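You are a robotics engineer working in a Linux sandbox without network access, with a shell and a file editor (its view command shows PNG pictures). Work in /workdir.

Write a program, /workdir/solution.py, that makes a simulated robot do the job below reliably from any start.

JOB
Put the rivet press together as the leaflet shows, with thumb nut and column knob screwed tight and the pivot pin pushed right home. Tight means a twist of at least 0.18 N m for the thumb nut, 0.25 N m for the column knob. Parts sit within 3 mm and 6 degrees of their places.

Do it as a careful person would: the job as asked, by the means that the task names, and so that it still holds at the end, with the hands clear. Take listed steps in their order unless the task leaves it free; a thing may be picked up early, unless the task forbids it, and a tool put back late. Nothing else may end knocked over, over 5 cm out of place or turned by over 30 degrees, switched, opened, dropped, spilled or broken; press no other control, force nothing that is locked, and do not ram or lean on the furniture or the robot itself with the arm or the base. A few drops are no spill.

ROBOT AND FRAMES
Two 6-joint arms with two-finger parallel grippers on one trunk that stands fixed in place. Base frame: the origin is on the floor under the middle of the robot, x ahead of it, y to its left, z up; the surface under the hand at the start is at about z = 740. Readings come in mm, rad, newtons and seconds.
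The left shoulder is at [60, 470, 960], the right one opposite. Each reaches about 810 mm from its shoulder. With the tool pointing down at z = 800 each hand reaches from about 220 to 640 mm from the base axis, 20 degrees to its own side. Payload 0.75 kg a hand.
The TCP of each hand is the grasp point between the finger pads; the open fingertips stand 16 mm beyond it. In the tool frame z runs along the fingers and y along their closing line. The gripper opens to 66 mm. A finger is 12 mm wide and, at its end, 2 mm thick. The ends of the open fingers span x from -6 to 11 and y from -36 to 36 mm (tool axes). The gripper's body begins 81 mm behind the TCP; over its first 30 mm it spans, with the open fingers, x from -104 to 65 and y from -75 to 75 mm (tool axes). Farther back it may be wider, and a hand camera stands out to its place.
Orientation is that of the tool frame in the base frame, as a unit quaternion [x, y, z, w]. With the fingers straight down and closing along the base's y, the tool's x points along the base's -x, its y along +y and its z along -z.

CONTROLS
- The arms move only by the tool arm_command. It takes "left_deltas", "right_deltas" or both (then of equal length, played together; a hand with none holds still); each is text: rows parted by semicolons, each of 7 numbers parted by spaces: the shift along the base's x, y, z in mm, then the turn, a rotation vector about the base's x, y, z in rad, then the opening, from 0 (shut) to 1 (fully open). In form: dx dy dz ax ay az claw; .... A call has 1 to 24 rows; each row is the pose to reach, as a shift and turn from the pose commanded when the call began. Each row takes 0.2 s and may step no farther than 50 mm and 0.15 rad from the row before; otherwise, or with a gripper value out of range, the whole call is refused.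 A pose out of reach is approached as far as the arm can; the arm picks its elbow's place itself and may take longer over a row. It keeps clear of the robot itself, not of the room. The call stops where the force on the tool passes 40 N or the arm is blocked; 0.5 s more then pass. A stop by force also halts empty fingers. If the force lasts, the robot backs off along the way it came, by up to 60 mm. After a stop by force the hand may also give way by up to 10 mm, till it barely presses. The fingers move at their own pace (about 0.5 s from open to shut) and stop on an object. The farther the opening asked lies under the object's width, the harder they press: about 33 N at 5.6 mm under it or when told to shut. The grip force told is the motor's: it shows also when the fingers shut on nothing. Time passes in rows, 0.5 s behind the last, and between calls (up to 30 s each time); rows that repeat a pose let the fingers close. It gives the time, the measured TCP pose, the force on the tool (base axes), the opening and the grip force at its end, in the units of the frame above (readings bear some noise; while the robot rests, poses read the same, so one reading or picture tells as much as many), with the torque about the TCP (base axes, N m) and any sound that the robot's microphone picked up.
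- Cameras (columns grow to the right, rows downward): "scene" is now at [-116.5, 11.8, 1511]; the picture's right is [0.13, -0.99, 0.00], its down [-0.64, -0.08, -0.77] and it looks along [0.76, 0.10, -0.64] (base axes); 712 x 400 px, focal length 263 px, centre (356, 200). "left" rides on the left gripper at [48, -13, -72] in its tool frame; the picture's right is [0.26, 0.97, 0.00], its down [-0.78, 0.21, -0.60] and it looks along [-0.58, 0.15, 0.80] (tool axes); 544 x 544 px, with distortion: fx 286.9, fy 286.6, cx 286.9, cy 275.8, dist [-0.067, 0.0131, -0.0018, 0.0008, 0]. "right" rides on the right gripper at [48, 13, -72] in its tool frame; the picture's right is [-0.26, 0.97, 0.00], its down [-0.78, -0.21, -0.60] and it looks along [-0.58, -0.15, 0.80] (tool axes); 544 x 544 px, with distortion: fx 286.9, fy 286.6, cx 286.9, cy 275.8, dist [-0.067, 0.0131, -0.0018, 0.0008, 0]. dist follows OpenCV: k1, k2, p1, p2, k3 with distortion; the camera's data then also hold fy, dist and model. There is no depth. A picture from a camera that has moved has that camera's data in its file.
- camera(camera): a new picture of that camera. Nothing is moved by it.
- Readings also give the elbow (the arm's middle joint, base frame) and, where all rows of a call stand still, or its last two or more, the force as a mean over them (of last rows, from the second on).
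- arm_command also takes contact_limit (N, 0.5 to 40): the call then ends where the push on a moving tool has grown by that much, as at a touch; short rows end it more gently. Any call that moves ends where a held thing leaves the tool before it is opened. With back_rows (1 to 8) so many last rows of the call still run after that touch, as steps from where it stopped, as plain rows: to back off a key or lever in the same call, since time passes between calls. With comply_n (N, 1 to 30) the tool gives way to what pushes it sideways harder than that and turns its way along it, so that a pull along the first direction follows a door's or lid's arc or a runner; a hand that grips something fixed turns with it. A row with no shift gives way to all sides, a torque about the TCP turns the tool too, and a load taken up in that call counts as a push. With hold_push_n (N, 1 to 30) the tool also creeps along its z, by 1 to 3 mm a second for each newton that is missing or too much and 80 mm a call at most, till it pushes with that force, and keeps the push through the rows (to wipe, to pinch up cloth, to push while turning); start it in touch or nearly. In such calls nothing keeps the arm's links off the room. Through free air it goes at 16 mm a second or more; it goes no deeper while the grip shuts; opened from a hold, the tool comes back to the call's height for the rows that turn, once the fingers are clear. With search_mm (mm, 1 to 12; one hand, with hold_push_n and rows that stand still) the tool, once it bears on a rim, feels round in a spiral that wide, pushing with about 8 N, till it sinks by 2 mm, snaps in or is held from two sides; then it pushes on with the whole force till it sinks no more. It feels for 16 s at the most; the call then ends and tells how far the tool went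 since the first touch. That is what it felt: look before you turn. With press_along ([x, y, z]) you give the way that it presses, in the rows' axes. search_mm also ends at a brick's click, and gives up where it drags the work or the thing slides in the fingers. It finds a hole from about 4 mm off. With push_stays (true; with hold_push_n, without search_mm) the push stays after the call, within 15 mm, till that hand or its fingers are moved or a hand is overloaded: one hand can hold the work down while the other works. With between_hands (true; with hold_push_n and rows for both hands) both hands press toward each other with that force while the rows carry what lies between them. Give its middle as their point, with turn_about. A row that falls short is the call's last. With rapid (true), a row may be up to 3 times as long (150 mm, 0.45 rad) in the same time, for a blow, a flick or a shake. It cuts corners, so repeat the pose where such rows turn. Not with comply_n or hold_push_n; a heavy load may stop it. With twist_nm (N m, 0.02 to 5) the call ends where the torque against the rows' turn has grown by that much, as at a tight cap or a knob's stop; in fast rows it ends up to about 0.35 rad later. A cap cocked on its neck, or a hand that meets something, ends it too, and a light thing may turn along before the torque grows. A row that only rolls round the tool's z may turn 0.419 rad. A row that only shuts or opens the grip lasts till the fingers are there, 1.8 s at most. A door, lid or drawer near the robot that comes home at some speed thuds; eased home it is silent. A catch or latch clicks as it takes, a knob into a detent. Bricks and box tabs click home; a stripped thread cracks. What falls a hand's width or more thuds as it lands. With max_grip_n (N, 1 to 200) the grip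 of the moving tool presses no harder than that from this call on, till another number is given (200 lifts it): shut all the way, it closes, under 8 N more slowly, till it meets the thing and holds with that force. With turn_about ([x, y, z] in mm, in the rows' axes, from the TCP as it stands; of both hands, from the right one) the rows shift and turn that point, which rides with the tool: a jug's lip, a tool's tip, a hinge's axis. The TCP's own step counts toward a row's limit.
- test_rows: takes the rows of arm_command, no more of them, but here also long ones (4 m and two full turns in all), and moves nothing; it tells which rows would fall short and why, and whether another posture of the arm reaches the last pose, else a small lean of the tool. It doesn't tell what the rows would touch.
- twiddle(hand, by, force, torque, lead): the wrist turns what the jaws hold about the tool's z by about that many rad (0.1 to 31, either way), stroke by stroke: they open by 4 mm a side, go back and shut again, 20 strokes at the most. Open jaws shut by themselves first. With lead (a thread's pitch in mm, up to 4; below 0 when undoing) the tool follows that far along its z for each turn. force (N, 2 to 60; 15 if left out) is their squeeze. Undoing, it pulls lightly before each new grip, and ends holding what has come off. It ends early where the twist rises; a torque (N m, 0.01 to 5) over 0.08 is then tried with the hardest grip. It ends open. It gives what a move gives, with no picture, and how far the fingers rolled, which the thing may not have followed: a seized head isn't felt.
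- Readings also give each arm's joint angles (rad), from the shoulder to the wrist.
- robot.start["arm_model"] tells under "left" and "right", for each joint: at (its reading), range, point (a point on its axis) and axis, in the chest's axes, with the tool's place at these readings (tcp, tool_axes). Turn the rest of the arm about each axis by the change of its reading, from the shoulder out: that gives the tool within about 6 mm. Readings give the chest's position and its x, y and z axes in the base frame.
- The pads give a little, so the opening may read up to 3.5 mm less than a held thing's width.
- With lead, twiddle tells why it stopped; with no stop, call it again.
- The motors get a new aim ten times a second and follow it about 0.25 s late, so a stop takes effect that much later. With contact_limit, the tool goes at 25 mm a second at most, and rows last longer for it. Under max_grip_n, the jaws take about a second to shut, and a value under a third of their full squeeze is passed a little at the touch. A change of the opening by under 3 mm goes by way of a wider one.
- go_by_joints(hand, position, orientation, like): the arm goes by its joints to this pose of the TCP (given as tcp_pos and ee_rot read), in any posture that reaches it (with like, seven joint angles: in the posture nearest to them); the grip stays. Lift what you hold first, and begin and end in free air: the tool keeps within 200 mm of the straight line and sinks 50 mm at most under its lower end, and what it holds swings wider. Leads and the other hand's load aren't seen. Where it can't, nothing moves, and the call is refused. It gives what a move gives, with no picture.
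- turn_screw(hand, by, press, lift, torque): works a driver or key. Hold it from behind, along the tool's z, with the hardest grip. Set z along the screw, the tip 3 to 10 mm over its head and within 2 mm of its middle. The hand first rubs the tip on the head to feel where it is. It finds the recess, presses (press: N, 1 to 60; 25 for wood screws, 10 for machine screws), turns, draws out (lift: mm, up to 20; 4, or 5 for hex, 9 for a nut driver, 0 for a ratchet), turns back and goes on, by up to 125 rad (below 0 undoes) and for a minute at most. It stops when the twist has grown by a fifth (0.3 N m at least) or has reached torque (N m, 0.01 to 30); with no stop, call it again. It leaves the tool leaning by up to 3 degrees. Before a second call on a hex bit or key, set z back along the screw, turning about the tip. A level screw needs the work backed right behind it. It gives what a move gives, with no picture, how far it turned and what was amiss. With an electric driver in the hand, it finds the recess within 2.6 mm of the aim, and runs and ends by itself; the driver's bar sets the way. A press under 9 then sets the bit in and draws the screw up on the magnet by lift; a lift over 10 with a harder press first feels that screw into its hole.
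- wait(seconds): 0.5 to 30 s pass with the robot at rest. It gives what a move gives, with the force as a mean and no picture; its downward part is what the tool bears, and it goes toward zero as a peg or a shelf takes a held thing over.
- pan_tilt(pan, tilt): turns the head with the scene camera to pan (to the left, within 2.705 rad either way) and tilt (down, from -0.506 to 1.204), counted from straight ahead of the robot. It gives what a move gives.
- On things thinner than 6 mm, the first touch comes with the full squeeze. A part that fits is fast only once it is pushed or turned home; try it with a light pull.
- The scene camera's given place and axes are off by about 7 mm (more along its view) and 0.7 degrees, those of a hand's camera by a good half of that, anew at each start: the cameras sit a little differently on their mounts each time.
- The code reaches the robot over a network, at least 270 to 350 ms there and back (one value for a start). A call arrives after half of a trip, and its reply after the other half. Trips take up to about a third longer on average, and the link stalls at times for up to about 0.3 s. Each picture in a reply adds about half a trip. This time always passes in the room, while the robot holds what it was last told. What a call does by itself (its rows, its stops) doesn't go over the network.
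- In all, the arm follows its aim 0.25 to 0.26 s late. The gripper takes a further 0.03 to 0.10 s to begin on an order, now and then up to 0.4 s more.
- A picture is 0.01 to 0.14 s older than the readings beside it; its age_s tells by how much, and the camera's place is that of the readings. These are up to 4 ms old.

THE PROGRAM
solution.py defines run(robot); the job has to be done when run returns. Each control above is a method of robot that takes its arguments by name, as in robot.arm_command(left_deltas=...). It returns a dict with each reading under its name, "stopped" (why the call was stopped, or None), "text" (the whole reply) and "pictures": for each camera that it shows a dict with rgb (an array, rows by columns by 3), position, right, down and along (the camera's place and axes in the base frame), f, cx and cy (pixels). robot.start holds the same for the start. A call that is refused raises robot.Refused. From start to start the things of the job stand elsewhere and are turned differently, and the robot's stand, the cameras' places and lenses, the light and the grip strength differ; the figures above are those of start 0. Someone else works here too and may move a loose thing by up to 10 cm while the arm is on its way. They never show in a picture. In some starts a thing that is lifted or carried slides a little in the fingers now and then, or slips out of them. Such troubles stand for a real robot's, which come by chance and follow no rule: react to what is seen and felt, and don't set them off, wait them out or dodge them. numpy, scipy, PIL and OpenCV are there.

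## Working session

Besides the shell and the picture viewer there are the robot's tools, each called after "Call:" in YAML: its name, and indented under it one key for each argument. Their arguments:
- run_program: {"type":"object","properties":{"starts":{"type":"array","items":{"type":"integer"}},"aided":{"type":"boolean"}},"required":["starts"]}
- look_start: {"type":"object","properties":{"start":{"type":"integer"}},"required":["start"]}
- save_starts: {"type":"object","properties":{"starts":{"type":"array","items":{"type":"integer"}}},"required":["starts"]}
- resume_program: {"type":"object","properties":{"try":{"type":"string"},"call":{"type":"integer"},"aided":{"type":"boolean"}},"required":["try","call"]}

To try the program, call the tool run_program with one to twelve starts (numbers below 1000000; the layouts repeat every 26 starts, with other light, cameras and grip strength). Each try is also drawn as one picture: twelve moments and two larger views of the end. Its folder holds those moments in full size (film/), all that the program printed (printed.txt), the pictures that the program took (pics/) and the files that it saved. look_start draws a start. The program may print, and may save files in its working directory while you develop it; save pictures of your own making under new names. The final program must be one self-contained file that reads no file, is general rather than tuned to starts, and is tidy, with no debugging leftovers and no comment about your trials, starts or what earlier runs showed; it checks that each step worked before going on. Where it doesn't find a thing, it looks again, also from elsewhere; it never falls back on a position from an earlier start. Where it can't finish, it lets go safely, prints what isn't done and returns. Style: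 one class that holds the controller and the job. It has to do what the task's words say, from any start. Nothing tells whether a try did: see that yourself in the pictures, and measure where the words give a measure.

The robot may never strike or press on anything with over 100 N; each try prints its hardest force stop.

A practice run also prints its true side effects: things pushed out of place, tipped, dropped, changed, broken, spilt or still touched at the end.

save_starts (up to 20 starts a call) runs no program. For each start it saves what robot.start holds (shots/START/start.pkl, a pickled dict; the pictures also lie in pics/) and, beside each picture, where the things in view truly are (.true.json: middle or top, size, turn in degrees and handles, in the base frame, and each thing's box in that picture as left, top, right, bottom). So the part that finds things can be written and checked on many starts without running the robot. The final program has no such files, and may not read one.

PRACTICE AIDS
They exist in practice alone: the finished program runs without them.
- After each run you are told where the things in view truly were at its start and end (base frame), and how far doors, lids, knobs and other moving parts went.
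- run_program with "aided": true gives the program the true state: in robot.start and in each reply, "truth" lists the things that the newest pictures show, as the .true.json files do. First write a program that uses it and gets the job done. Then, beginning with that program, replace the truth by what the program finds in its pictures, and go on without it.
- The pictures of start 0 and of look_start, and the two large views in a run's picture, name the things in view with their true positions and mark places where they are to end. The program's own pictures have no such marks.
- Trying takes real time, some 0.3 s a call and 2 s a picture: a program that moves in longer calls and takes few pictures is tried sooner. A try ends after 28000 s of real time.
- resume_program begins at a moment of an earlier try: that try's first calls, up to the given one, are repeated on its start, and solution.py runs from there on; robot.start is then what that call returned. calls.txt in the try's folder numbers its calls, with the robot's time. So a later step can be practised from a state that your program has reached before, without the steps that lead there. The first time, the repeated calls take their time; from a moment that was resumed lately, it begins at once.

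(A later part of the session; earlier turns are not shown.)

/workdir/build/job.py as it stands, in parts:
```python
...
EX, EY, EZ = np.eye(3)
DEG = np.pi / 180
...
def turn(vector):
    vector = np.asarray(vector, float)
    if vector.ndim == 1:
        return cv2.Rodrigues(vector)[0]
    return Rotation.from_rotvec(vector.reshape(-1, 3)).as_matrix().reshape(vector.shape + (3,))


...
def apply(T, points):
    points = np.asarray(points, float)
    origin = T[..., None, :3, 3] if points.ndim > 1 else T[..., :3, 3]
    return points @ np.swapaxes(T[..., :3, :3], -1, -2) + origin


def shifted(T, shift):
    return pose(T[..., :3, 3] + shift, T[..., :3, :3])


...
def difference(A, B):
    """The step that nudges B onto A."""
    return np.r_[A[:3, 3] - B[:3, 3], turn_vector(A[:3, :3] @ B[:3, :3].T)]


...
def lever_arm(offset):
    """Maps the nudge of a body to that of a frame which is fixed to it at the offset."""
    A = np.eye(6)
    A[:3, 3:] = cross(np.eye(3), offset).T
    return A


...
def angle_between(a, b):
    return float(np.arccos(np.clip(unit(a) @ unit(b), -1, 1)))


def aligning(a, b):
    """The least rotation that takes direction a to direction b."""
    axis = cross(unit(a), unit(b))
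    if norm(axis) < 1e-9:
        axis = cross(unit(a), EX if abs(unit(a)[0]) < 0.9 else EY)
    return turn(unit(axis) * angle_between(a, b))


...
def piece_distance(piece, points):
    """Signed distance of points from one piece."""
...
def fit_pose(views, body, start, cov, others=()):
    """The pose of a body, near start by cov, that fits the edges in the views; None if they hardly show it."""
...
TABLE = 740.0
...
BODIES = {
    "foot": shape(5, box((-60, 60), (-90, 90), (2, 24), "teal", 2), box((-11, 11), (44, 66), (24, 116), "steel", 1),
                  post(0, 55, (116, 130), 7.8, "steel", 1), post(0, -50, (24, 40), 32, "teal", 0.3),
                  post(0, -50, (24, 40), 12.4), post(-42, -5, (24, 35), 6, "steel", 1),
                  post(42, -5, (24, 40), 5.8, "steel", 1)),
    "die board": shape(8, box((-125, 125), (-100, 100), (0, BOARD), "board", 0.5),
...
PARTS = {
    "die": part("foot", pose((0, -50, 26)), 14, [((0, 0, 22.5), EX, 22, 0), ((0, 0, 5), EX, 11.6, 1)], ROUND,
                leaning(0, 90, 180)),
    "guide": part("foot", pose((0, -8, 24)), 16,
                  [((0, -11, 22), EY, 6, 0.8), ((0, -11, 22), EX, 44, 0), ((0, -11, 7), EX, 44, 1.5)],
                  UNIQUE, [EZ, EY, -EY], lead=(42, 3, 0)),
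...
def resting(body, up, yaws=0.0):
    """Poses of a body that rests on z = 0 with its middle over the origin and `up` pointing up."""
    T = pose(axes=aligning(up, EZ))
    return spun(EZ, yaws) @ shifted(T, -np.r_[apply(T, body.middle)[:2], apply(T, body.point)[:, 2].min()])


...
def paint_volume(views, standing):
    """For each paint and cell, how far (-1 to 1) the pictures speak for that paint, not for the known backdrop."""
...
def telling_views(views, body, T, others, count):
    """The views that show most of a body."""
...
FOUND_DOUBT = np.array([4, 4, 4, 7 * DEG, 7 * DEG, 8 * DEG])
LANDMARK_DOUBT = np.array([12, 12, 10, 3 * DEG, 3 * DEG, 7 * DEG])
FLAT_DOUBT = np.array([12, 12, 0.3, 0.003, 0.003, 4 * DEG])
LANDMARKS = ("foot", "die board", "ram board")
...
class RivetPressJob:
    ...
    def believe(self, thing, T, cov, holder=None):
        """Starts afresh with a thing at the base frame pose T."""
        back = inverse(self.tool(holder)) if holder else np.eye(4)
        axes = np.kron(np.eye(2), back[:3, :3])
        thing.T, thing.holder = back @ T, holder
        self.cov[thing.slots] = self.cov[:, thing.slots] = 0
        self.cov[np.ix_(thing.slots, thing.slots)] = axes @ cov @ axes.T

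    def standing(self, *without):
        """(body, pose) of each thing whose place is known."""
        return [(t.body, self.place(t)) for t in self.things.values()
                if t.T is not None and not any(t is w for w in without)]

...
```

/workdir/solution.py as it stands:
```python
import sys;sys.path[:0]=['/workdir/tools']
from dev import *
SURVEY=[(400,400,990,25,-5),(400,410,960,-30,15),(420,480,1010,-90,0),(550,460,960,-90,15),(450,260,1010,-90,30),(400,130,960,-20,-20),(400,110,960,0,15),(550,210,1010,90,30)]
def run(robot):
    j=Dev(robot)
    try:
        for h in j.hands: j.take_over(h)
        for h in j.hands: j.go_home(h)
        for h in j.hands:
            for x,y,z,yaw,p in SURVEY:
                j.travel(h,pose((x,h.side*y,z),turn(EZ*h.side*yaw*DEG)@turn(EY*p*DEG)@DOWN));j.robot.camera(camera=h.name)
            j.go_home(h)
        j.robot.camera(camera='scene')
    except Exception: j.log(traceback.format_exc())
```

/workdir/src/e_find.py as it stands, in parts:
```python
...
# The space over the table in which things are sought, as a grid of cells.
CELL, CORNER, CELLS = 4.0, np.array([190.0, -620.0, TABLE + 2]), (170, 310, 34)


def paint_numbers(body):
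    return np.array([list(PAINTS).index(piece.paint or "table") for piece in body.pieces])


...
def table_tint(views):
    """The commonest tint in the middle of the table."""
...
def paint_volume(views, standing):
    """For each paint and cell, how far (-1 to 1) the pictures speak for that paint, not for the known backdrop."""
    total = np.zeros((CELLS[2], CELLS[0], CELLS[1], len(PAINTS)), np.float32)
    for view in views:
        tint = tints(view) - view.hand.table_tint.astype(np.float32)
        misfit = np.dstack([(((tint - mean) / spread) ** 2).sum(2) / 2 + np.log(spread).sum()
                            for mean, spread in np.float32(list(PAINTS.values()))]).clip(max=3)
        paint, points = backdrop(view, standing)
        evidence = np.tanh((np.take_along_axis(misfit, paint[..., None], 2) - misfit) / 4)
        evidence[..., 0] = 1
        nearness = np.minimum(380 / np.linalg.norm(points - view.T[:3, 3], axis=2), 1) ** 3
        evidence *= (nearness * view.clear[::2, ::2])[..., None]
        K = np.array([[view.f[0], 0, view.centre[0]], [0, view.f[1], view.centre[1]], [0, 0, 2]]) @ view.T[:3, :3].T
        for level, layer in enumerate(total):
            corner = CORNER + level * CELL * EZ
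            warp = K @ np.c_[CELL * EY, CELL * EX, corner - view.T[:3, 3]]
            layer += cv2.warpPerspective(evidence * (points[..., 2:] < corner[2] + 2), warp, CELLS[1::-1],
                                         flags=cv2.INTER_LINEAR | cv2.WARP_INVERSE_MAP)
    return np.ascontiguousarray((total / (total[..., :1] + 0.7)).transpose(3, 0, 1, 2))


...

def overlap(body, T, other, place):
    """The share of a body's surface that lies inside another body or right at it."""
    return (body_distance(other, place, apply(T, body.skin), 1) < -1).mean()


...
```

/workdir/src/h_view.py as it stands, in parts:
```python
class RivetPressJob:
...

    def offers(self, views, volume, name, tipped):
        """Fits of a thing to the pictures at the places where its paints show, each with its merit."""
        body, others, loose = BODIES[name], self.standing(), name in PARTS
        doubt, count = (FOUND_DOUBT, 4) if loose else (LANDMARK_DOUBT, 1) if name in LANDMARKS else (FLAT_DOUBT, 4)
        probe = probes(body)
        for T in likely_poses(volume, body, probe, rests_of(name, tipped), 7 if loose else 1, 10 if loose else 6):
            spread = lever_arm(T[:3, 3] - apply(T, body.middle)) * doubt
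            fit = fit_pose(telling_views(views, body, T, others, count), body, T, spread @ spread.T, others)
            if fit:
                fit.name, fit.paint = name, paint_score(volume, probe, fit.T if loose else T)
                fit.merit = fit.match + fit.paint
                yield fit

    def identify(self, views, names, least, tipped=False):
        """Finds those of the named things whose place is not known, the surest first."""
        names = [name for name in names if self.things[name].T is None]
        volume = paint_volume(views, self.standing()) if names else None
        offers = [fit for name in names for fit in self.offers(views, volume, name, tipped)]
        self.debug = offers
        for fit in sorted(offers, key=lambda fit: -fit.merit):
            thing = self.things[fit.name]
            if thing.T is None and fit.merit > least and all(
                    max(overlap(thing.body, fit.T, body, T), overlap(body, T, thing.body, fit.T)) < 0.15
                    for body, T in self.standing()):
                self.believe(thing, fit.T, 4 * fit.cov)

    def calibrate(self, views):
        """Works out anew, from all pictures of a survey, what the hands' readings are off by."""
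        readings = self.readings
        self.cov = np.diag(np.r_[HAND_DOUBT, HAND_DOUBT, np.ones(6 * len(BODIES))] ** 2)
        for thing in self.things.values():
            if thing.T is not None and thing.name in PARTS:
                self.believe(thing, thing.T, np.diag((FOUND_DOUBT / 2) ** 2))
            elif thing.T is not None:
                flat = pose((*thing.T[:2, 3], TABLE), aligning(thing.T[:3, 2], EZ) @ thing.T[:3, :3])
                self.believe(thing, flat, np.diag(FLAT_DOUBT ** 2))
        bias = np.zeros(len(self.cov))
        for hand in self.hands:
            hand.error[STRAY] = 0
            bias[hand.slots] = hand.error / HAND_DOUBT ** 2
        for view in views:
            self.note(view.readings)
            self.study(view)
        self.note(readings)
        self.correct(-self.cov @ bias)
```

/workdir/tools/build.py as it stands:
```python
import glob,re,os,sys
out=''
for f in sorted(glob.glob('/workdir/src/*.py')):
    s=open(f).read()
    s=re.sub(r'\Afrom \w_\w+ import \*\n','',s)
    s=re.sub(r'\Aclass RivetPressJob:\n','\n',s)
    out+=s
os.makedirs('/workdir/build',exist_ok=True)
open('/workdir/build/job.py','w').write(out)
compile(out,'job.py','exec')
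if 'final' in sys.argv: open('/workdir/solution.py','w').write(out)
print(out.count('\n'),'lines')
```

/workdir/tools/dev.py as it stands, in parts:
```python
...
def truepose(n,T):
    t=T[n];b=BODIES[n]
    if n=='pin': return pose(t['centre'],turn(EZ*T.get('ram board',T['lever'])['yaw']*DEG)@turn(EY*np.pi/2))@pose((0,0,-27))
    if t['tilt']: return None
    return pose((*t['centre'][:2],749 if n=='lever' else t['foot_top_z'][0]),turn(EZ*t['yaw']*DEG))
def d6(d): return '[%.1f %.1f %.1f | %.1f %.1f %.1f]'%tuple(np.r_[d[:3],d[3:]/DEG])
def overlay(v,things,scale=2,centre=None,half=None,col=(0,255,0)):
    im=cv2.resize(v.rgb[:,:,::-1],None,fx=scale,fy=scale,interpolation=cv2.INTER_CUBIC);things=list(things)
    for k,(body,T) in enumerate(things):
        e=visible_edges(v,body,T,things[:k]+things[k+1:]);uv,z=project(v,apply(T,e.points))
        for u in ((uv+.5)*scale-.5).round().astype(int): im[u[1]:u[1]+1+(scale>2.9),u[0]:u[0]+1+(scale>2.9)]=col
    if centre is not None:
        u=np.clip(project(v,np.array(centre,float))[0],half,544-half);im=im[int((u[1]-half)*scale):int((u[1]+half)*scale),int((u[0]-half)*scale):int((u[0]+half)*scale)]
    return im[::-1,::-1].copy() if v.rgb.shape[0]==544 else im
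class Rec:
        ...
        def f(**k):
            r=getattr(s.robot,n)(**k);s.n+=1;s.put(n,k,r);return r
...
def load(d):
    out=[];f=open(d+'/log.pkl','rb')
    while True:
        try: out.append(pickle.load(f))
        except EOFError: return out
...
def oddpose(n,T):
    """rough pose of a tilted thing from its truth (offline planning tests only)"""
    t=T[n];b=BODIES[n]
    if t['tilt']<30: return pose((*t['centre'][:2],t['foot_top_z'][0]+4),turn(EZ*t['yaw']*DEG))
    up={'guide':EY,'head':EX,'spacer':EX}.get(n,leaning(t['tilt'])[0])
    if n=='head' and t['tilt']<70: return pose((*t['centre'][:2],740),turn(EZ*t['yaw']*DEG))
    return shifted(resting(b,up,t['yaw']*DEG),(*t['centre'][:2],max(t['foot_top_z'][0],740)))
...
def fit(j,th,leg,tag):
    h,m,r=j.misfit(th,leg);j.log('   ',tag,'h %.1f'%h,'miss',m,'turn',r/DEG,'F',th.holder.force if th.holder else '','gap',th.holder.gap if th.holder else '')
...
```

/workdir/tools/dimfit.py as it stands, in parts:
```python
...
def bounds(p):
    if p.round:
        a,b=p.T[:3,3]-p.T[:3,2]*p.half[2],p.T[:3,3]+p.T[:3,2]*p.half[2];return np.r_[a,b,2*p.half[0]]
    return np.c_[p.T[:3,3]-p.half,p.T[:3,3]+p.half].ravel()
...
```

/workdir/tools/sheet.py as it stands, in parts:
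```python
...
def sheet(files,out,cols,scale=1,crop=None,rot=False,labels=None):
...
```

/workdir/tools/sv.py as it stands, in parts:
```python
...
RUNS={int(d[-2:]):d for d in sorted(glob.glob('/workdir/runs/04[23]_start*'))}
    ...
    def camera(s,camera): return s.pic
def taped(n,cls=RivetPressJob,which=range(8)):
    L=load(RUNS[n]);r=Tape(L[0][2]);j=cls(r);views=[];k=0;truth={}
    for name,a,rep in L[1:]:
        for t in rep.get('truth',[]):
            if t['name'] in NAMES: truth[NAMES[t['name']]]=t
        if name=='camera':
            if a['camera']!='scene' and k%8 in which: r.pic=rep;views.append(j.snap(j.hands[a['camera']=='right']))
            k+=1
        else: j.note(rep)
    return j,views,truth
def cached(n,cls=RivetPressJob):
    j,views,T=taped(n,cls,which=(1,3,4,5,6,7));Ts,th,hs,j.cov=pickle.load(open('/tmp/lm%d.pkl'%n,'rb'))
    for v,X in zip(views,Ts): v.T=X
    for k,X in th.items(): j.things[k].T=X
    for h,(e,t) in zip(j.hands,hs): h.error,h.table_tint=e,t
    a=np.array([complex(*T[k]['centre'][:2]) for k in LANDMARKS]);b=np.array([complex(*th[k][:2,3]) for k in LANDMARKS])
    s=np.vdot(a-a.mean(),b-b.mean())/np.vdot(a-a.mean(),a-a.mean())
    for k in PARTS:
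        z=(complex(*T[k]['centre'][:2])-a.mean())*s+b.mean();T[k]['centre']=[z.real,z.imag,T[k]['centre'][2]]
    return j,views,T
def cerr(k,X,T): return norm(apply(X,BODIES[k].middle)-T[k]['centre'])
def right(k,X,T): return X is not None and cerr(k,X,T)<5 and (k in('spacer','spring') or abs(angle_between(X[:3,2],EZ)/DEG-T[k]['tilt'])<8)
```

```bash
cd /workdir; python3 - <<'E'
import re
s=open('src/e_find.py').read()
a=s.index('    return np.ascontiguousarray((total');b=s.index('def overlap(')
new='''    return np.ascontiguousarray((100 * total / (total[..., :1] + 0.7)).transpose(3, 0, 1, 2), np.int16)


def probes(body):
    """Points in and around a body, with the paint of the nearest piece; those inside come first."""
    around = 6 + 0.05 * body.radius
    points = body.middle + np.random.default_rng(0).uniform(-1, 1, (60000, 3)) * (body.bounds.half + 2 * around)
    distances = np.array([piece_distance(p, points) if p.paint else np.full(len(points), np.inf) for p in body.pieces])
    inside = np.flatnonzero(distances.min(0) < 0)[:PROBES]
    outside = np.flatnonzero(np.abs(distances.min(0) - 1.5 * around) < around / 2)[:PROBES]
    chosen = np.r_[inside, outside]
    return Record(points=points[chosen], paint=paint_numbers(body)[distances.argmin(0)[chosen]])


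def paint_scores(volume, probe, T, lifts):
    """How well the paints fit a body turned and raised like T, for each lift (in cells) and each column of cells."""
    sums = np.zeros((2, lifts) + CELLS[:2], np.int16)
    steps = np.rint((apply(T, probe.points) - 2 * EZ) / CELL).astype(int)
    for i, ((x, y, z), paint) in enumerate(zip(steps, probe.paint)):
        if 0 <= z <= CELLS[2] - lifts:
            source = volume[paint, z:z + lifts, max(x, 0):CELLS[0] + min(x, 0), max(y, 0):CELLS[1] + min(y, 0)]
            sums[i // PROBES, :, max(-x, 0):CELLS[0] - max(x, 0), max(-y, 0):CELLS[1] - max(y, 0)] += source
    return sums[0] - sums[1] // 2


def paint_score(volume, probe, T):
    """How well (up to about 1) the paints fit a body at T."""
    x, y, z = np.clip(np.rint((apply(T, probe.points) - CORNER) / CELL).astype(int), (0, 0, -1), np.add(CELLS, -1)).T
    return float((volume[probe.paint, z, x, y] * (z >= 0)) @ np.repeat([1, -0.5], PROBES)) / (100 * PROBES)


def likely_poses(volume, probe, rests, lifts, count):
    """At each of the places that fit the paints best, the best two unlike turns of each way to rest."""
    maps = [np.array([paint_scores(volume, probe, T, lifts).max(0) for T in turns]) for turns in rests]
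    best = np.max([scores.max(0) for scores in maps], 0)
    for _ in range(count):
        x, y = np.unravel_index(best.argmax(), best.shape)
        best[max(x - 9, 0):x + 10, max(y - 9, 0):y + 10] = -1
        x, y = max(x - 3, 0), max(y - 3, 0)
        for turns, scores in zip(rests, maps):
            near = scores[:, x:x + 7, y:y + 7].copy()
            for _ in range(min(len(turns), 2)):
                k, dx, dy = np.unravel_index(near.argmax(), near.shape)
                near[np.abs(turns[:, :3, :3] - turns[k, :3, :3]).max((1, 2)) < 0.6] = -1
                poses = shifted(turns[k], CORNER - 2 * EZ + CELL * np.c_[np.tile((x + dx, y + dy), (lifts, 1)), :lifts])
                yield max(poses, key=lambda T: paint_score(volume, probe, T))


def rests_of(name, tipped):
    """The ways in which a thing may lie on the table, each at all turns; if `tipped`, also leaning on something."""
    body, yaws = BODIES[name], np.arange(24) * 15 * DEG
    if name not in PARTS:
        return [resting(body, EZ, yaws if name != "leaflet" else np.arange(-3, 4) * 5 * DEG)]
    ups = list(PARTS[name].rests)
    if tipped:
        ups += [aligning(EZ, up) @ turn(25 * DEG * axis) @ EZ for up in ups for axis in (EX, -EX, EY, -EY)]
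    return [resting(body, up, yaws[:1] if len(PARTS[name].twins) > 20 and abs(up[2]) > 0.99 else yaws) for up in ups]


'''
s=s[:a]+new+s[b:]
s=s.replace("(170, 310, 34)\n","(170, 310, 34)\nPROBES = 70\n")
open('src/e_find.py','w').write(s)
s=open('src/h_view.py').read()
s=s.replace("likely_poses(volume, body, probe, rests_of(name, tipped), 7 if loose else 1, 10 if loose else 6)","likely_poses(volume, probe, rests_of(name, tipped), 7 if loose else 1, 3)")
s=s.replace("fit.name, fit.paint = name,","fit.start=T;fit.paint0=paint_score(volume,probe,T);fit.name, fit.paint = name,")
open('src/h_view.py','w').write(s)
E
python3 tools/build.py
cat > /tmp/f4.py <<'E'
import sys;sys.path[:0]=['/workdir/tools']
from sv import *
np.set_printoptions(precision=2)
for n in map(int,sys.argv[1:]):
    j,views,T=cached(n);t0=time.time()
    j.identify(views,list(PARTS),5.0)
    rows=[(f.name,f.match,f.paint,f.paint0,cerr(f.name,f.T,T),bool(right(f.name,f.T,T)),f.T,f.start,f.amount,f.surprise) for f in j.debug]
    pickle.dump(rows,open('/tmp/of%d.pkl'%n,'wb'));print(n,len(rows),'%.0fs'%(time.time()-t0),flush=True)
E
(python3 /tmp/f4.py 26 27 28 &  python3 /tmp/f4.py 36 34 48; wait)
```

```text
1749 lines
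36 150 27s
26 150 28s
34 150 28s
27 150 27s
28 150 29s
48 150 30s
```

```bash
cd /workdir; cat > /tmp/f5.py <<'E'
import sys;sys.path[:0]=['/workdir/tools']
from sv import *
for n in map(int,sys.argv[1:]):
    rows=pickle.load(open('/tmp/of%d.pkl'%n,'rb'));o=[]
    for k in PARTS:
        R=[r for r in rows if r[0]==k];good=[r for r in R if r[5]];bad=[r for r in R if not r[5]]
        m=lambda r:r[1]+.5*r[2]
        g=max(good,key=m) if good else None;b=max(bad,key=m)
        o.append('%s %s|%.2f/%.2f e%.0f'%(k[:4],'%.2f/%.2f/%.2f#%d'%(g[1],g[2],g[3]/max(r[3] for r in R),[id(r) for r in R].index(id(g))) if g else 'NONE(%.0f)'%min(r[4] for r in R),b[1],b[2],b[4])+(' <<<' if not g or m(g)<m(b) else ''))
    print(n,'\n   '.join(['  '.join(o[:5]),'  '.join(o[5:])]))
E
python3 /tmp/f5.py 26 27 28 34 36 48
```

```text
26 die 0.80/0.99/1.00#0|0.55/0.97 e13  guid 0.69/0.84/1.00#2|0.53/0.66 e25  thum NONE(138)|0.46/0.68 e598 <<<  spac 0.45/0.60/0.80#7|0.22/0.56 e18  head 0.69/0.80/1.00#0|0.28/0.72 e7
   knob 0.75/0.67/0.95#0|0.49/0.60 e4  spri 0.72/0.75/0.94#0|0.40/0.51 e557  ram 0.66/0.75/1.00#0|0.29/0.62 e79  leve 0.59/0.82/1.00#0|0.48/0.76 e3  pin 0.71/0.78/0.98#2|0.28/0.67 e401
27 die 0.73/0.89/1.00#0|0.60/0.89 e13  guid 0.66/0.81/1.00#0|0.39/0.65 e14  thum 0.58/0.81/0.96#6|0.41/0.81 e232  spac 0.49/0.58/0.99#1|0.22/0.51 e332  head 0.74/0.89/0.59#14|0.51/0.66 e31
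   knob 0.33/0.69/0.96#2|0.50/0.52 e12 <<<  spri 0.67/0.83/0.98#0|0.32/0.81 e236  ram 0.75/0.56/1.00#4|0.30/0.57 e705  leve 0.64/0.69/1.00#0|0.50/0.60 e12  pin 0.72/0.77/0.73#3|0.42/0.53 e324
28 die 0.80/0.97/1.00#0|0.55/0.96 e13  guid 0.64/0.78/1.00#0|0.30/0.57 e14  thum 0.68/0.82/1.00#0|0.49/0.77 e9  spac 0.66/0.44/0.92#5|0.27/0.58 e89  head 0.69/0.77/0.86#6|0.46/0.61 e31
   knob 0.69/0.85/0.99#0|0.44/0.84 e5  spri 0.74/0.60/0.74#6|0.39/0.76 e437  ram NONE(335)|0.25/0.52 e348 <<<  leve 0.66/0.67/-0.09#1|0.46/0.56 e11  pin 0.62/0.65/1.00#0|0.30/0.67 e379
34 die 0.71/0.94/0.99#0|0.58/0.94 e14  guid 0.70/0.81/0.98#0|0.55/0.54 e7  thum 0.69/0.77/0.99#0|0.48/0.73 e163  spac 0.58/0.67/0.96#2|0.35/0.55 e171  head 0.72/0.75/1.00#0|0.47/0.59 e31
   knob 0.73/0.82/1.00#0|0.55/0.78 e6  spri 0.66/0.70/0.92#3|0.39/0.67 e6  ram 0.75/0.67/0.96#4|0.30/0.58 e614  leve 0.74/0.76/1.00#0|0.48/0.54 e11  pin 0.71/0.72/1.00#0|0.59/0.65 e4
36 die 0.72/0.89/0.99#0|0.56/0.91 e12  guid 0.76/0.75/1.00#0|0.58/0.58 e7  thum 0.76/0.75/1.00#6|0.46/0.80 e354  spac 0.56/0.69/0.99#0|0.22/0.52 e1007  head 0.69/0.79/1.00#0|0.44/0.70 e37
   knob 0.75/0.51/0.88#6|0.45/0.48 e9  spri 0.76/0.83/0.98#0|0.45/0.75 e5  ram 0.68/0.61/1.00#0|0.28/0.50 e822  leve 0.66/0.76/1.00#0|0.47/0.60 e6  pin 0.68/0.77/1.00#0|0.40/0.63 e570
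48 die 0.72/0.89/1.00#0|0.50/0.90 e12  guid 0.77/0.80/1.00#0|0.45/0.69 e15  thum NONE(126)|0.47/0.60 e640 <<<  spac NONE(9)|0.47/0.43 e9 <<<  head 0.64/0.70/0.99#10|0.51/0.68 e56
   knob 0.75/0.72/0.97#0|0.44/0.75 e6  spri 0.79/0.68/0.97#0|0.32/0.59 e9  ram 0.72/0.74/1.00#0|0.39/0.70 e2  leve 0.72/0.77/1.00#0|0.50/0.60 e11  pin 0.70/0.81/0.98#2|0.39/0.73 e11
```

```bash
cd /workdir; python3 - <<'E'
s=open('src/h_view.py').read()
s=s.replace("fit.merit = fit.match + fit.paint\n","fit.merit = fit.match + fit.paint / 2\n")
s=s.replace("7 if loose else 1, 3)","7 if loose else 1, places)").replace("def offers(self, views, volume, name, tipped)","def offers(self, views, volume, name, places, tipped)")
s=s.replace("def identify(self, views, names, least, tipped=False)","def identify(self, views, names, least, places=3, tipped=False)").replace("self.offers(views, volume, name, tipped)","self.offers(views, volume, name, places, tipped)")
open('src/h_view.py','w').write(s)
E
python3 tools/build.py
cat > /tmp/f6.py <<'E'
import sys;sys.path[:0]=['/workdir/tools']
from sv import *
np.set_printoptions(precision=2)
for n in list(RUNS)[int(sys.argv[1])::2]:
    j,views,T=cached(n);t0=time.time();o=[]
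    for least,places,tipped in ((1.0,1,0),(.92,3,0)):
        j.identify(views,list(PARTS),least,places,tipped)
        o.append('%.0fs %s'%(time.time()-t0,[k[:4] for k in PARTS if j.things[k].T is None]))
    rest=[]
    for k in PARTS:
        if j.things[k].T is None:
            f=max([f for f in j.debug if f.name==k],key=lambda f:f.merit);rest.append('%s(t%.0f) %.2f/%.2f e%.0f %s'%(k,T[k]['tilt'],f.match,f.paint,cerr(k,f.T,T),right(k,f.T,T)))
    print(n,*o,'WRONG',[(k,round(cerr(k,j.things[k].T,T)),round(angle_between(j.things[k].T[:3,2],EZ)/DEG),T[k]['tilt']) for k in PARTS if j.things[k].T is not None and not right(k,j.things[k].T,T)],rest,flush=True)
    pickle.dump({k:t.T for k,t in j.things.items()},open('/tmp/pt%d.pkl'%n,'wb'))
E
(python3 /tmp/f6.py 0 &  python3 /tmp/f6.py 1; wait)
```

```text
1749 lines
26 15s ['thum', 'spac'] 22s ['thum', 'spac'] WRONG [('die', 13, 175, 0)] ['thumb nut(t0) 0.31/0.54 e251 False', 'spacer(t90) 0.45/0.60 e2 True']
27 15s ['thum', 'spac', 'knob', 'ram', 'leve'] 28s ['spac', 'knob'] WRONG [] ['spacer(t0) 0.49/0.58 e2 True', 'knob(t90) 0.50/0.52 e12 False']
28 14s ['spac', 'spri', 'ram', 'pin'] 23s ['spac'] WRONG [] ['spacer(t0) 0.66/0.45 e1 True']
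29 14s ['thum', 'spac', 'head', 'ram', 'leve', 'pin'] 32s ['spac', 'head', 'pin'] WRONG [] ['spacer(t0) 0.61/0.40 e2 True', 'head(t0) 0.51/0.73 e2 True', 'pin(t90) 0.51/0.71 e2 True']
30 14s ['spac', 'head', 'spri', 'ram', 'leve'] 30s ['spac', 'spri', 'ram'] WRONG [('die', 12, 179, 0)] ['spacer(t0) 0.64/0.56 e2 True', 'spring(t0) 0.43/0.51 e559 False', 'ram(t0) 0.68/0.47 e1 True']
31 15s ['spac', 'head', 'spri', 'ram', 'leve', 'pin'] 32s ['spac', 'ram'] WRONG [] ['spacer(t0) 0.63/0.40 e2 True', 'ram(t0) 0.63/0.54 e2 True']
32 15s ['thum', 'spac'] 22s ['spac'] WRONG [] ['spacer(t16) 0.27/0.48 e828 False']
33 15s ['spac', 'spri'] 20s ['spac'] WRONG [] ['spacer(t0) 0.62/0.59 e1 True']
34 15s ['spac', 'spri', 'ram'] 22s ['spac'] WRONG [] ['spacer(t90) 0.58/0.67 e2 True']
35 14s ['thum', 'spac', 'head'] 24s ['spac'] WRONG [] ['spacer(t0) 0.60/0.50 e2 True']
36 15s ['thum', 'spac', 'knob', 'ram'] 26s ['spac'] WRONG [] ['spacer(t0) 0.56/0.69 e1 True']
37 15s ['die', 'guid', 'thum', 'spac', 'ram'] 28s ['guid', 'thum', 'spac'] WRONG [('die', 6, 168, 0)] ['guide(t0) 0.70/0.77 e2 True', 'thumb nut(t0) 0.59/0.63 e1 True', 'spacer(t0) 0.62/0.60 e2 True']
38 15s ['spac', 'knob', 'spri', 'ram'] 25s ['spac'] WRONG [('spring', 6, 3, 0)] ['spacer(t0) 0.60/0.44 e0 True']
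39 15s ['knob', 'spri', 'ram'] 23s [] WRONG [] []
40 15s ['thum', 'spac'] 22s ['spac'] WRONG [] ['spacer(t0) 0.62/0.47 e1 True']
41 15s ['thum', 'spac', 'head', 'spri', 'ram'] 31s [] WRONG [] []
42 18s ['thum', 'head', 'ram'] 31s [] WRONG [] []
43 16s ['thum', 'spac', 'knob', 'ram'] 27s ['spac', 'ram'] WRONG [] ['spacer(t90) 0.49/0.56 e3 True', 'ram(t0) 0.23/0.59 e731 False']
44 17s ['thum', 'spac', 'knob', 'ram'] 30s ['spac'] WRONG [] ['spacer(t0) 0.61/0.62 e1 True']
45 15s ['thum', 'spac', 'knob', 'ram', 'pin'] 29s ['knob', 'ram'] WRONG [] ['knob(t74) 0.47/0.66 e3 False', 'ram(t0) 0.27/0.72 e611 False']
46 14s ['thum', 'spac', 'head', 'ram', 'leve', 'pin'] 31s ['thum', 'spac', 'ram'] WRONG [] ['thumb nut(t0) 0.34/0.55 e259 False', 'spacer(t90) 0.50/0.57 e1 True', 'ram(t0) 0.67/0.49 e2 True']
48 15s ['thum', 'spac', 'head'] 25s ['thum', 'spac'] WRONG [] ['thumb nut(t0) 0.40/0.31 e640 False', 'spacer(t0) 0.47/0.43 e9 False']
49 15s ['thum', 'spac', 'head', 'knob', 'ram'] 29s ['spac'] WRONG [] ['spacer(t0) 0.43/0.46 e357 False']
50 16s ['guid', 'thum', 'spac', 'knob', 'ram', 'pin'] 32s ['spac'] WRONG [] ['spacer(t0) 0.62/0.57 e1 True']
```

```bash
cd /workdir; cat > /tmp/f7.py <<'E'
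import sys;sys.path[:0]=['/workdir/tools']
from sv import *
np.set_printoptions(precision=2)
ims=[];labs=[]
for n,k in ((26,'thumb nut'),(46,'thumb nut'),(48,'thumb nut'),(43,'ram'),(45,'ram'),(30,'spring'),(32,'spacer'),(49,'spacer'),(48,'spacer'),(27,'knob'),(45,'knob'),(38,'spring')):
    j,views,T=cached(n)
    for a,X in pickle.load(open('/tmp/pt%d.pkl'%n,'rb')).items(): j.things[a].T=X
    j.things[k].T=None
    vol=paint_volume(views,j.standing());X=oddpose(k,T) if T[k]['tilt'] else truepose(k,T);b=BODIES[k]
    X=shifted(X,np.array(T[k]['centre'])-apply(X,b.middle));pr=probes(b)
    tops=[(round(paint_score(vol,pr,P),2),apply(P,b.middle)[:2].round()) for P in likely_poses(vol,pr,rests_of(k,0)[:1],7,4)]
    print(n,k,np.round(T[k]['centre']),T[k]['tilt'],'%.2f'%paint_score(vol,pr,X),tops)
    for v in telling_views(views,b,X,j.standing(),3):
        ims.append(overlay(v,[],3,T[k]['centre'],40));labs.append('%d %s'%(n,k[:5]))
sheet(ims,'/workdir/v/a.png',6,labels=labs)
E
python3 /tmp/f7.py
```

```text
26 thumb nut [536. 350. 767.] 0 0.25 [(0.65, array([686., 356.])), (0.47, array([698., 320.])), (0.49, array([538., 592.])), (0.49, array([ 526., -584.]))]
46 thumb nut [568. 356. 767.] 0 0.53 [(0.51, array([370., 524.])), (0.54, array([570., 356.])), (0.5, array([ 450., -440.])), (0.47, array([ 378., -448.]))]
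48 thumb nut [571. 346. 767.] 0 0.53 [(0.56, array([338., 256.])), (0.54, array([570., 344.])), (0.49, array([ 490., -536.])), (0.48, array([ 378., -536.]))]
43 ram [ 338. -215.  785.] 0 0.41 [(0.46, array([ 334., -220.])), (0.42, array([666., 396.])), (0.38, array([ 650., -572.])), (0.31, array([ 662., -612.]))]
45 ram [ 389. -244.  785.] 0 0.36 [(0.49, array([ 394., -244.])), (0.32, array([758., 196.])), (0.32, array([534., 540.])), (0.28, array([ 538., -580.]))]
30 spring [646. -41. 762.] 0 0.51 [(0.56, array([638., 524.])), (0.52, array([ 754., -116.])), (0.5, array([714., 144.])), (0.5, array([646., -40.]))]
32 spacer [677. 222. 776.] 16 0.17 [(0.53, array([ 466., -548.])), (0.49, array([ 474., -552.])), (0.52, array([ 398., -548.])), (0.49, array([ 386., -552.])), (0.49, array([ 702., -548.])), (0.46, array([ 706., -548.])), (0.49, array([ 494., -552.])), (0.47, array([ 494., -548.]))]
49 spacer [324. 258. 772.] 0 0.17 [(0.62, array([322., 256.])), (0.59, array([318., 256.])), (0.49, array([530., 548.])), (0.45, array([530., 552.])), (0.45, array([494., 572.])), (0.4, array([502., 568.])), (0.44, array([554., 580.])), (0.39, array([554., 584.]))]
48 spacer [330. 254. 772.] 0 0.23 [(0.66, array([334., 256.])), (0.62, array([330., 252.])), (0.5, array([ 494., -544.])), (0.46, array([ 494., -548.])), (0.49, array([ 390., -544.])), (0.46, array([ 390., -548.])), (0.49, array([ 434., -544.])), (0.46, array([ 446., -548.]))]
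27 knob [685. 345. 758.] 90 0.73 [(0.75, array([690., 348.])), (0.57, array([398., 220.])), (0.29, array([ 478., -176.])), (0.27, array([450., 356.]))]
45 knob [669. 185. 759.] 74 0.66 [(0.67, array([674., 184.])), (0.37, array([ 518., -284.])), (0.27, array([614., 296.])), (0.26, array([ 590., -344.]))]
38 spring [ 366. -185.  753.] 0 0.82 [(0.82, array([ 366., -188.])), (0.58, array([522., 540.])), (0.54, array([ 690., -124.])), (0.54, array([454., -16.]))]
```

View /workdir/v/a.png

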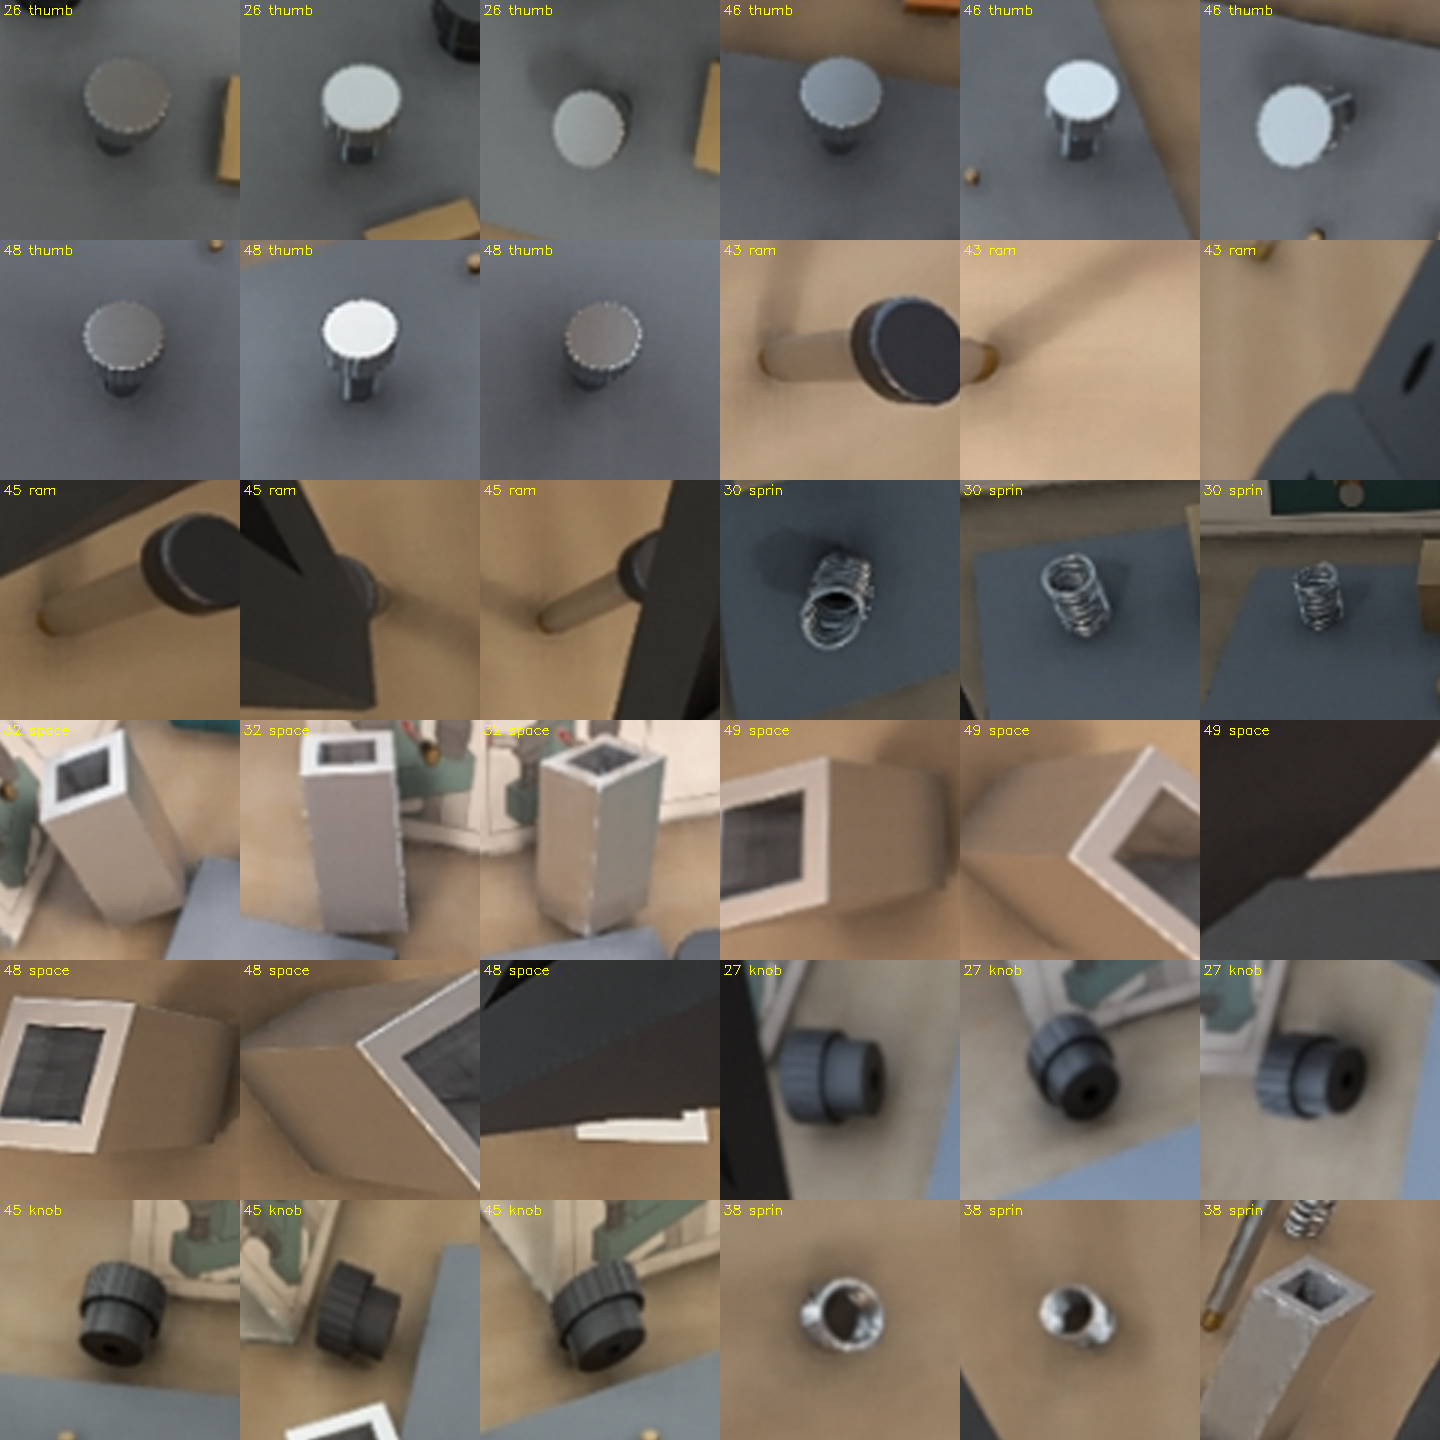

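```bash
cd /workdir; python3 - <<'E'
s=open('src/e_find.py').read()
s=s.replace("np.array([190.0, -620.0, TABLE + 2]), (170, 310, 34)","np.array([190.0, -520.0, TABLE + 2]), (170, 280, 34)")
s=s.replace('''def likely_poses(volume, probe, rests, lifts, count):
    """At each of the places that fit the paints best, the best two unlike turns of each way to rest."""''','''def likely_poses(volume, probe, rests, lifts, places, count):
    """At each of the places that fit the paints best, the best few unlike turns of each way to rest."""''')
s=s.replace("    for _ in range(count):\n        x, y = np","    for _ in range(places):\n        x, y = np").replace("range(min(len(turns), 2))","range(min(len(turns), count))")
open('src/e_find.py','w').write(s)
s=open('src/h_view.py').read()
a=s.index('    def offers(');b=s.index('    def calibrate(')
s=s[:a]+'''    def offers(self, views, volume, name, places, turns, tipped):
        """Fits of a thing to the pictures at the places where its paints show, each with its merit."""
        body, others, loose = BODIES[name], self.standing(), name in PARTS
        doubt, count = (FOUND_DOUBT, 4) if loose else (LANDMARK_DOUBT, 1) if name in LANDMARKS else (FLAT_DOUBT, 4)
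        probe = probes(body)
        for T in likely_poses(volume, probe, rests_of(name, tipped), 7 if loose else 1, places, turns):
            spread = lever_arm(T[:3, 3] - apply(T, body.middle)) * doubt
            fit = fit_pose(telling_views(views, body, T, others, count), body, T, spread @ spread.T, others)
            if fit and apply(fit.T, body.point)[:, 2].min() > TABLE - (6 if loose else 60):
                fit.name, fit.merit = name, fit.match + paint_score(volume, probe, fit.T if loose else T) / 4
                yield fit

    def identify(self, views, names, rounds):
        """Finds those of the named things whose place is not known, the surest first, in ever wider searches."""
        offers = []
        for least, *breadth in rounds:
            names = [name for name in names if self.things[name].T is None]
            volume = paint_volume(views, self.standing()) if names else None
            offers += [fit for name in names for fit in self.offers(views, volume, name, *breadth)]
            for fit in sorted(offers, key=lambda fit: -fit.merit):
                thing = self.things[fit.name]
                if thing.T is None and fit.merit > least and all(
                        max(overlap(thing.body, fit.T, body, T), overlap(body, T, thing.body, fit.T)) < 0.15
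                        for body, T in self.standing(self.things["die board"], self.things["ram board"])):
                    self.believe(thing, fit.T, 4 * fit.cov)
            self.debug = offers

'''+s[b:]
open('src/h_view.py','w').write(s)
s=open('tools/sv.py').read()
s=s.replace("which=(1,3,4,5,6,7)","which=range(8)")
open('tools/sv.py','w').write(s)
E
python3 tools/build.py
cat > /tmp/f2.py <<'E'
import sys;sys.path[:0]=['/workdir/tools']
from sv import *
np.set_printoptions(precision=2)
for n in list(RUNS)[int(sys.argv[1])::2]:
    t0=time.time();j,views,T=taped(n)
    for h in j.hands: h.table_tint=table_tint([v for v in views if v.hand is h])
    o=[]
    for _ in range(2):
        j.debug=[];j.identify(views,LANDMARKS,[(.6,3,2,False)]);o.append([round(max(f.merit for f in j.debug if f.name==k),2) for k in LANDMARKS if any(f.name==k for f in j.debug)]);j.calibrate(views);o.append(difference(j.things['foot'].T,truepose('foot',T))[:2])
    j.identify(views,['leaflet'],[(.4,3,2,False)]);lf=max(j.debug,key=lambda f:f.merit)
    print(n,'%.0fs'%(time.time()-t0),*o,*['%s %s'%(k[:3],d6(difference(j.things[k].T,truepose(k,T)))) if j.things[k].T is not None else 'NONE' for k in LANDMARKS[1:]],'leaf %.2f %.2f'%(lf.match,lf.merit),lf.T[:2,3].round(),flush=True)
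    pickle.dump(([v.T for v in views],{k:t.T for k,t in j.things.items()},[(h.error,h.table_tint) for h in j.hands],j.cov),open('/tmp/lm%d.pkl'%n,'wb'))
E
(python3 /tmp/f2.py 0 &  python3 /tmp/f2.py 1; wait)
```

```text
1750 lines
26 14s [np.float64(0.8), np.float64(0.83), np.float64(0.7)] [10.38  0.36] [] [11.4  -0.23] die [12.0 1.1 -0.1 | -0.1 0.1 0.0] ram [9.0 -1.8 0.0 | 0.0 -0.0 -0.1] leaf 0.56 0.61 [714.  86.]
27 14s [np.float64(0.77), np.float64(0.79), np.float64(0.75)] [ 3.86 -0.02] [] [4.88 0.68] die [5.3 2.7 -0.2 | -0.0 0.1 0.5] ram [4.0 -1.2 -0.0 | 0.1 0.0 -0.1] leaf 0.60 0.65 [711. 138.]
28 15s [np.float64(0.94), np.float64(0.67), np.float64(0.63)] [ 0.65 -0.31] [] [ 0.75 -0.02] die [0.7 2.2 -0.0 | 0.0 0.0 0.2] ram [0.6 -0.7 -0.0 | -0.0 -0.0 -0.0] leaf 0.62 0.65 [711. -87.]
29 16s [np.float64(0.79), np.float64(0.78), np.float64(0.67)] [-1.2  -1.76] [] [-0.61 -3.44] die [-1.2 -2.4 -0.0 | 0.1 -0.2 0.3] ram [-1.7 -5.8 0.0 | 0.0 -0.0 0.3] leaf 0.52 0.57 [701.  -1.]
30 14s [np.float64(0.78), np.float64(0.71), np.float64(0.72)] [-2.29 -0.24] [] [-2.53  0.71] die [-1.1 1.7 -0.1 | -0.0 -0.0 -0.1] ram [-2.5 -0.6 0.0 | -0.0 -0.1 -0.1] leaf 0.59 0.64 [735.  94.]
31 13s [np.float64(0.93), np.float64(0.88), np.float64(0.63)] [ 1.45 -0.48] [] [ 1.62 -0.69] die [1.1 1.2 -0.1 | 0.0 -0.1 0.4] ram [1.4 -2.8 -0.0 | -0.0 0.1 -0.2] leaf 0.59 0.64 [720.  70.]
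33 14s [np.float64(0.85), np.float64(0.84), np.float64(0.71)] [-0.37 -3.48] [] [-1.15 -4.54] die [-0.7 -2.9 -0.1 | 0.1 -0.1 -0.1] ram [-3.4 -5.0 0.0 | 0.1 -0.1 -0.2] leaf 0.56 0.60 [717. -75.]
32 15s [np.float64(0.92), np.float64(0.75), np.float64(0.73)] [ 5.13 -6.13] [] [ 5.52 -8.24] die [6.3 -6.5 0.0 | 0.0 0.1 -0.1] ram [2.7 -8.4 -0.1 | 0.0 -0.0 -0.4] leaf 0.55 0.60 [723.  52.]
35 13s [np.float64(0.83), np.float64(0.81), np.float64(0.61)] [-4.32 -2.68] [] [-5.58 -3.05] die [-1.9 -2.7 -0.0 | -0.0 -0.1 -0.4] ram [-6.8 -5.7 -0.0 | -0.1 -0.1 -0.5] leaf 0.46 0.49 [711. -19.]
34 12s [np.float64(0.89), np.float64(0.77), np.float64(0.77)] [ 1.24 -0.75] [] [ 1.38 -1.01] die [1.6 1.0 -0.2 | 0.1 -0.0 -0.1] ram [0.0 -2.3 -0.0 | -0.0 -0.0 -0.5] leaf 0.67 0.73 [ 712. -102.]
36 13s [np.float64(0.92), np.float64(0.87), np.float64(0.8)] [3.59 1.67] [] [3.31 1.44] die [3.4 3.6 -0.1 | 0.1 0.1 0.6] ram [5.0 0.7 0.0 | 0.0 -0.1 0.2] leaf 0.60 0.64 [714. 150.]
37 13s [np.float64(0.82), np.float64(0.82), np.float64(0.76)] [-2.38  5.32] [] [-3.21  8.48] die [-5.1 9.7 -0.2 | 0.0 0.0 0.2] ram [-1.1 6.5 0.1 | -0.0 -0.1 0.6] leaf 0.57 0.62 [683.  32.]
38 13s [np.float64(0.82), np.float64(0.89), np.float64(0.68)] [-3.27  0.37] [] [-3.91  0.4 ] die [-4.0 2.5 -0.0 | 0.0 -0.1 0.3] ram [-3.4 -0.7 -0.1 | -0.0 0.0 -0.3] leaf 0.69 0.74 [692.  86.]
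39 13s [np.float64(0.9), np.float64(0.8), np.float64(0.76)] [ 2.05 -0.48] [] [ 2.21 -0.96] die [2.4 1.2 -0.1 | -0.1 0.0 0.4] ram [4.3 -1.8 -0.1 | 0.0 -0.0 0.2] leaf 0.53 0.59 [705.   7.]
40 13s [np.float64(0.88), np.float64(0.87), np.float64(0.77)] [ 4.46 -2.09] [] [ 4.58 -3.39] die [6.8 -2.5 -0.2 | 0.0 0.0 -0.3] ram [2.6 -5.9 0.1 | 0.1 -0.0 -0.5] leaf 0.56 0.60 [699. -74.]
41 15s [np.float64(0.85), np.float64(0.76), np.float64(0.53)] [6.31 7.71] [np.float64(0.67)] [4.01 7.2 ] die [1.4 8.4 -0.0 | 0.0 0.1 0.8] ram [4.9 5.1 0.0 | 0.1 -0.1 0.6] leaf 0.61 0.66 [703.  35.]
43 12s [np.float64(0.78), np.float64(0.84), np.float64(0.68)] [3.76 1.21] [] [2.93 0.49] die [3.1 2.5 -0.0 | -0.1 0.2 0.3] ram [3.0 -0.6 0.0 | 0.0 -0.1 0.5] leaf 0.49 0.54 [726.  43.]
42 15s [np.float64(0.88), np.float64(0.84), np.float64(0.53)] [ 2.41 -0.47] [np.float64(0.67)] [3.13 0.35] die [3.4 1.2 -0.2 | 0.0 0.1 0.2] ram [3.2 -1.5 0.0 | 0.0 -0.0 -0.2] leaf 0.73 0.79 [725.  89.]
44 12s [np.float64(0.81), np.float64(0.68), np.float64(0.72)] [-3.12  3.59] [] [-3.81  4.61] die [-6.0 6.2 0.0 | 0.0 0.0 1.0] ram [-1.4 2.5 0.1 | -0.0 -0.1 0.5] leaf 0.54 0.60 [708. -30.]
45 15s [np.float64(0.87), np.float64(0.85), np.float64(0.5)] [8.39 5.22] [np.float64(0.67)] [7.1  5.41] die [4.6 7.5 -0.2 | 0.1 -0.0 1.1] ram [9.1 4.2 0.2 | 0.1 -0.1 0.4] leaf 0.52 0.59 [717. -21.]
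46 12s [np.float64(0.9), np.float64(0.75), np.float64(0.72)] [ 5.33 -1.64] [] [ 5.69 -3.  ] die [7.2 -2.7 0.1 | 0.0 0.0 0.4] ram [6.0 -4.8 -0.0 | -0.1 -0.1 -0.2] leaf 0.67 0.73 [723. 165.]
48 13s [np.float64(0.8), np.float64(0.82), np.float64(0.76)] [4.03 0.46] [] [4.42 0.52] die [5.4 1.9 -0.2 | 0.1 -0.1 0.0] ram [3.4 -1.5 0.1 | 0.1 -0.0 -0.4] leaf 0.58 0.63 [724.  43.]
49 12s [np.float64(0.83), np.float64(0.83), np.float64(0.7)] [0.76 1.75] [] [1.33 1.34] die [0.2 3.1 -0.1 | 0.0 -0.1 0.7] ram [1.6 0.4 0.0 | -0.0 -0.0 -0.1] leaf 0.60 0.64 [716.  -9.]
50 14s [np.float64(0.86), np.float64(0.84), np.float64(0.54)] [1.62 1.27] [np.float64(0.78)] [1.84 0.84] die [3.0 1.3 -0.0 | 0.0 0.1 0.0] ram [1.7 -0.9 0.1 | -0.0 -0.1 0.0] leaf 0.59 0.65 [693.  61.]
```

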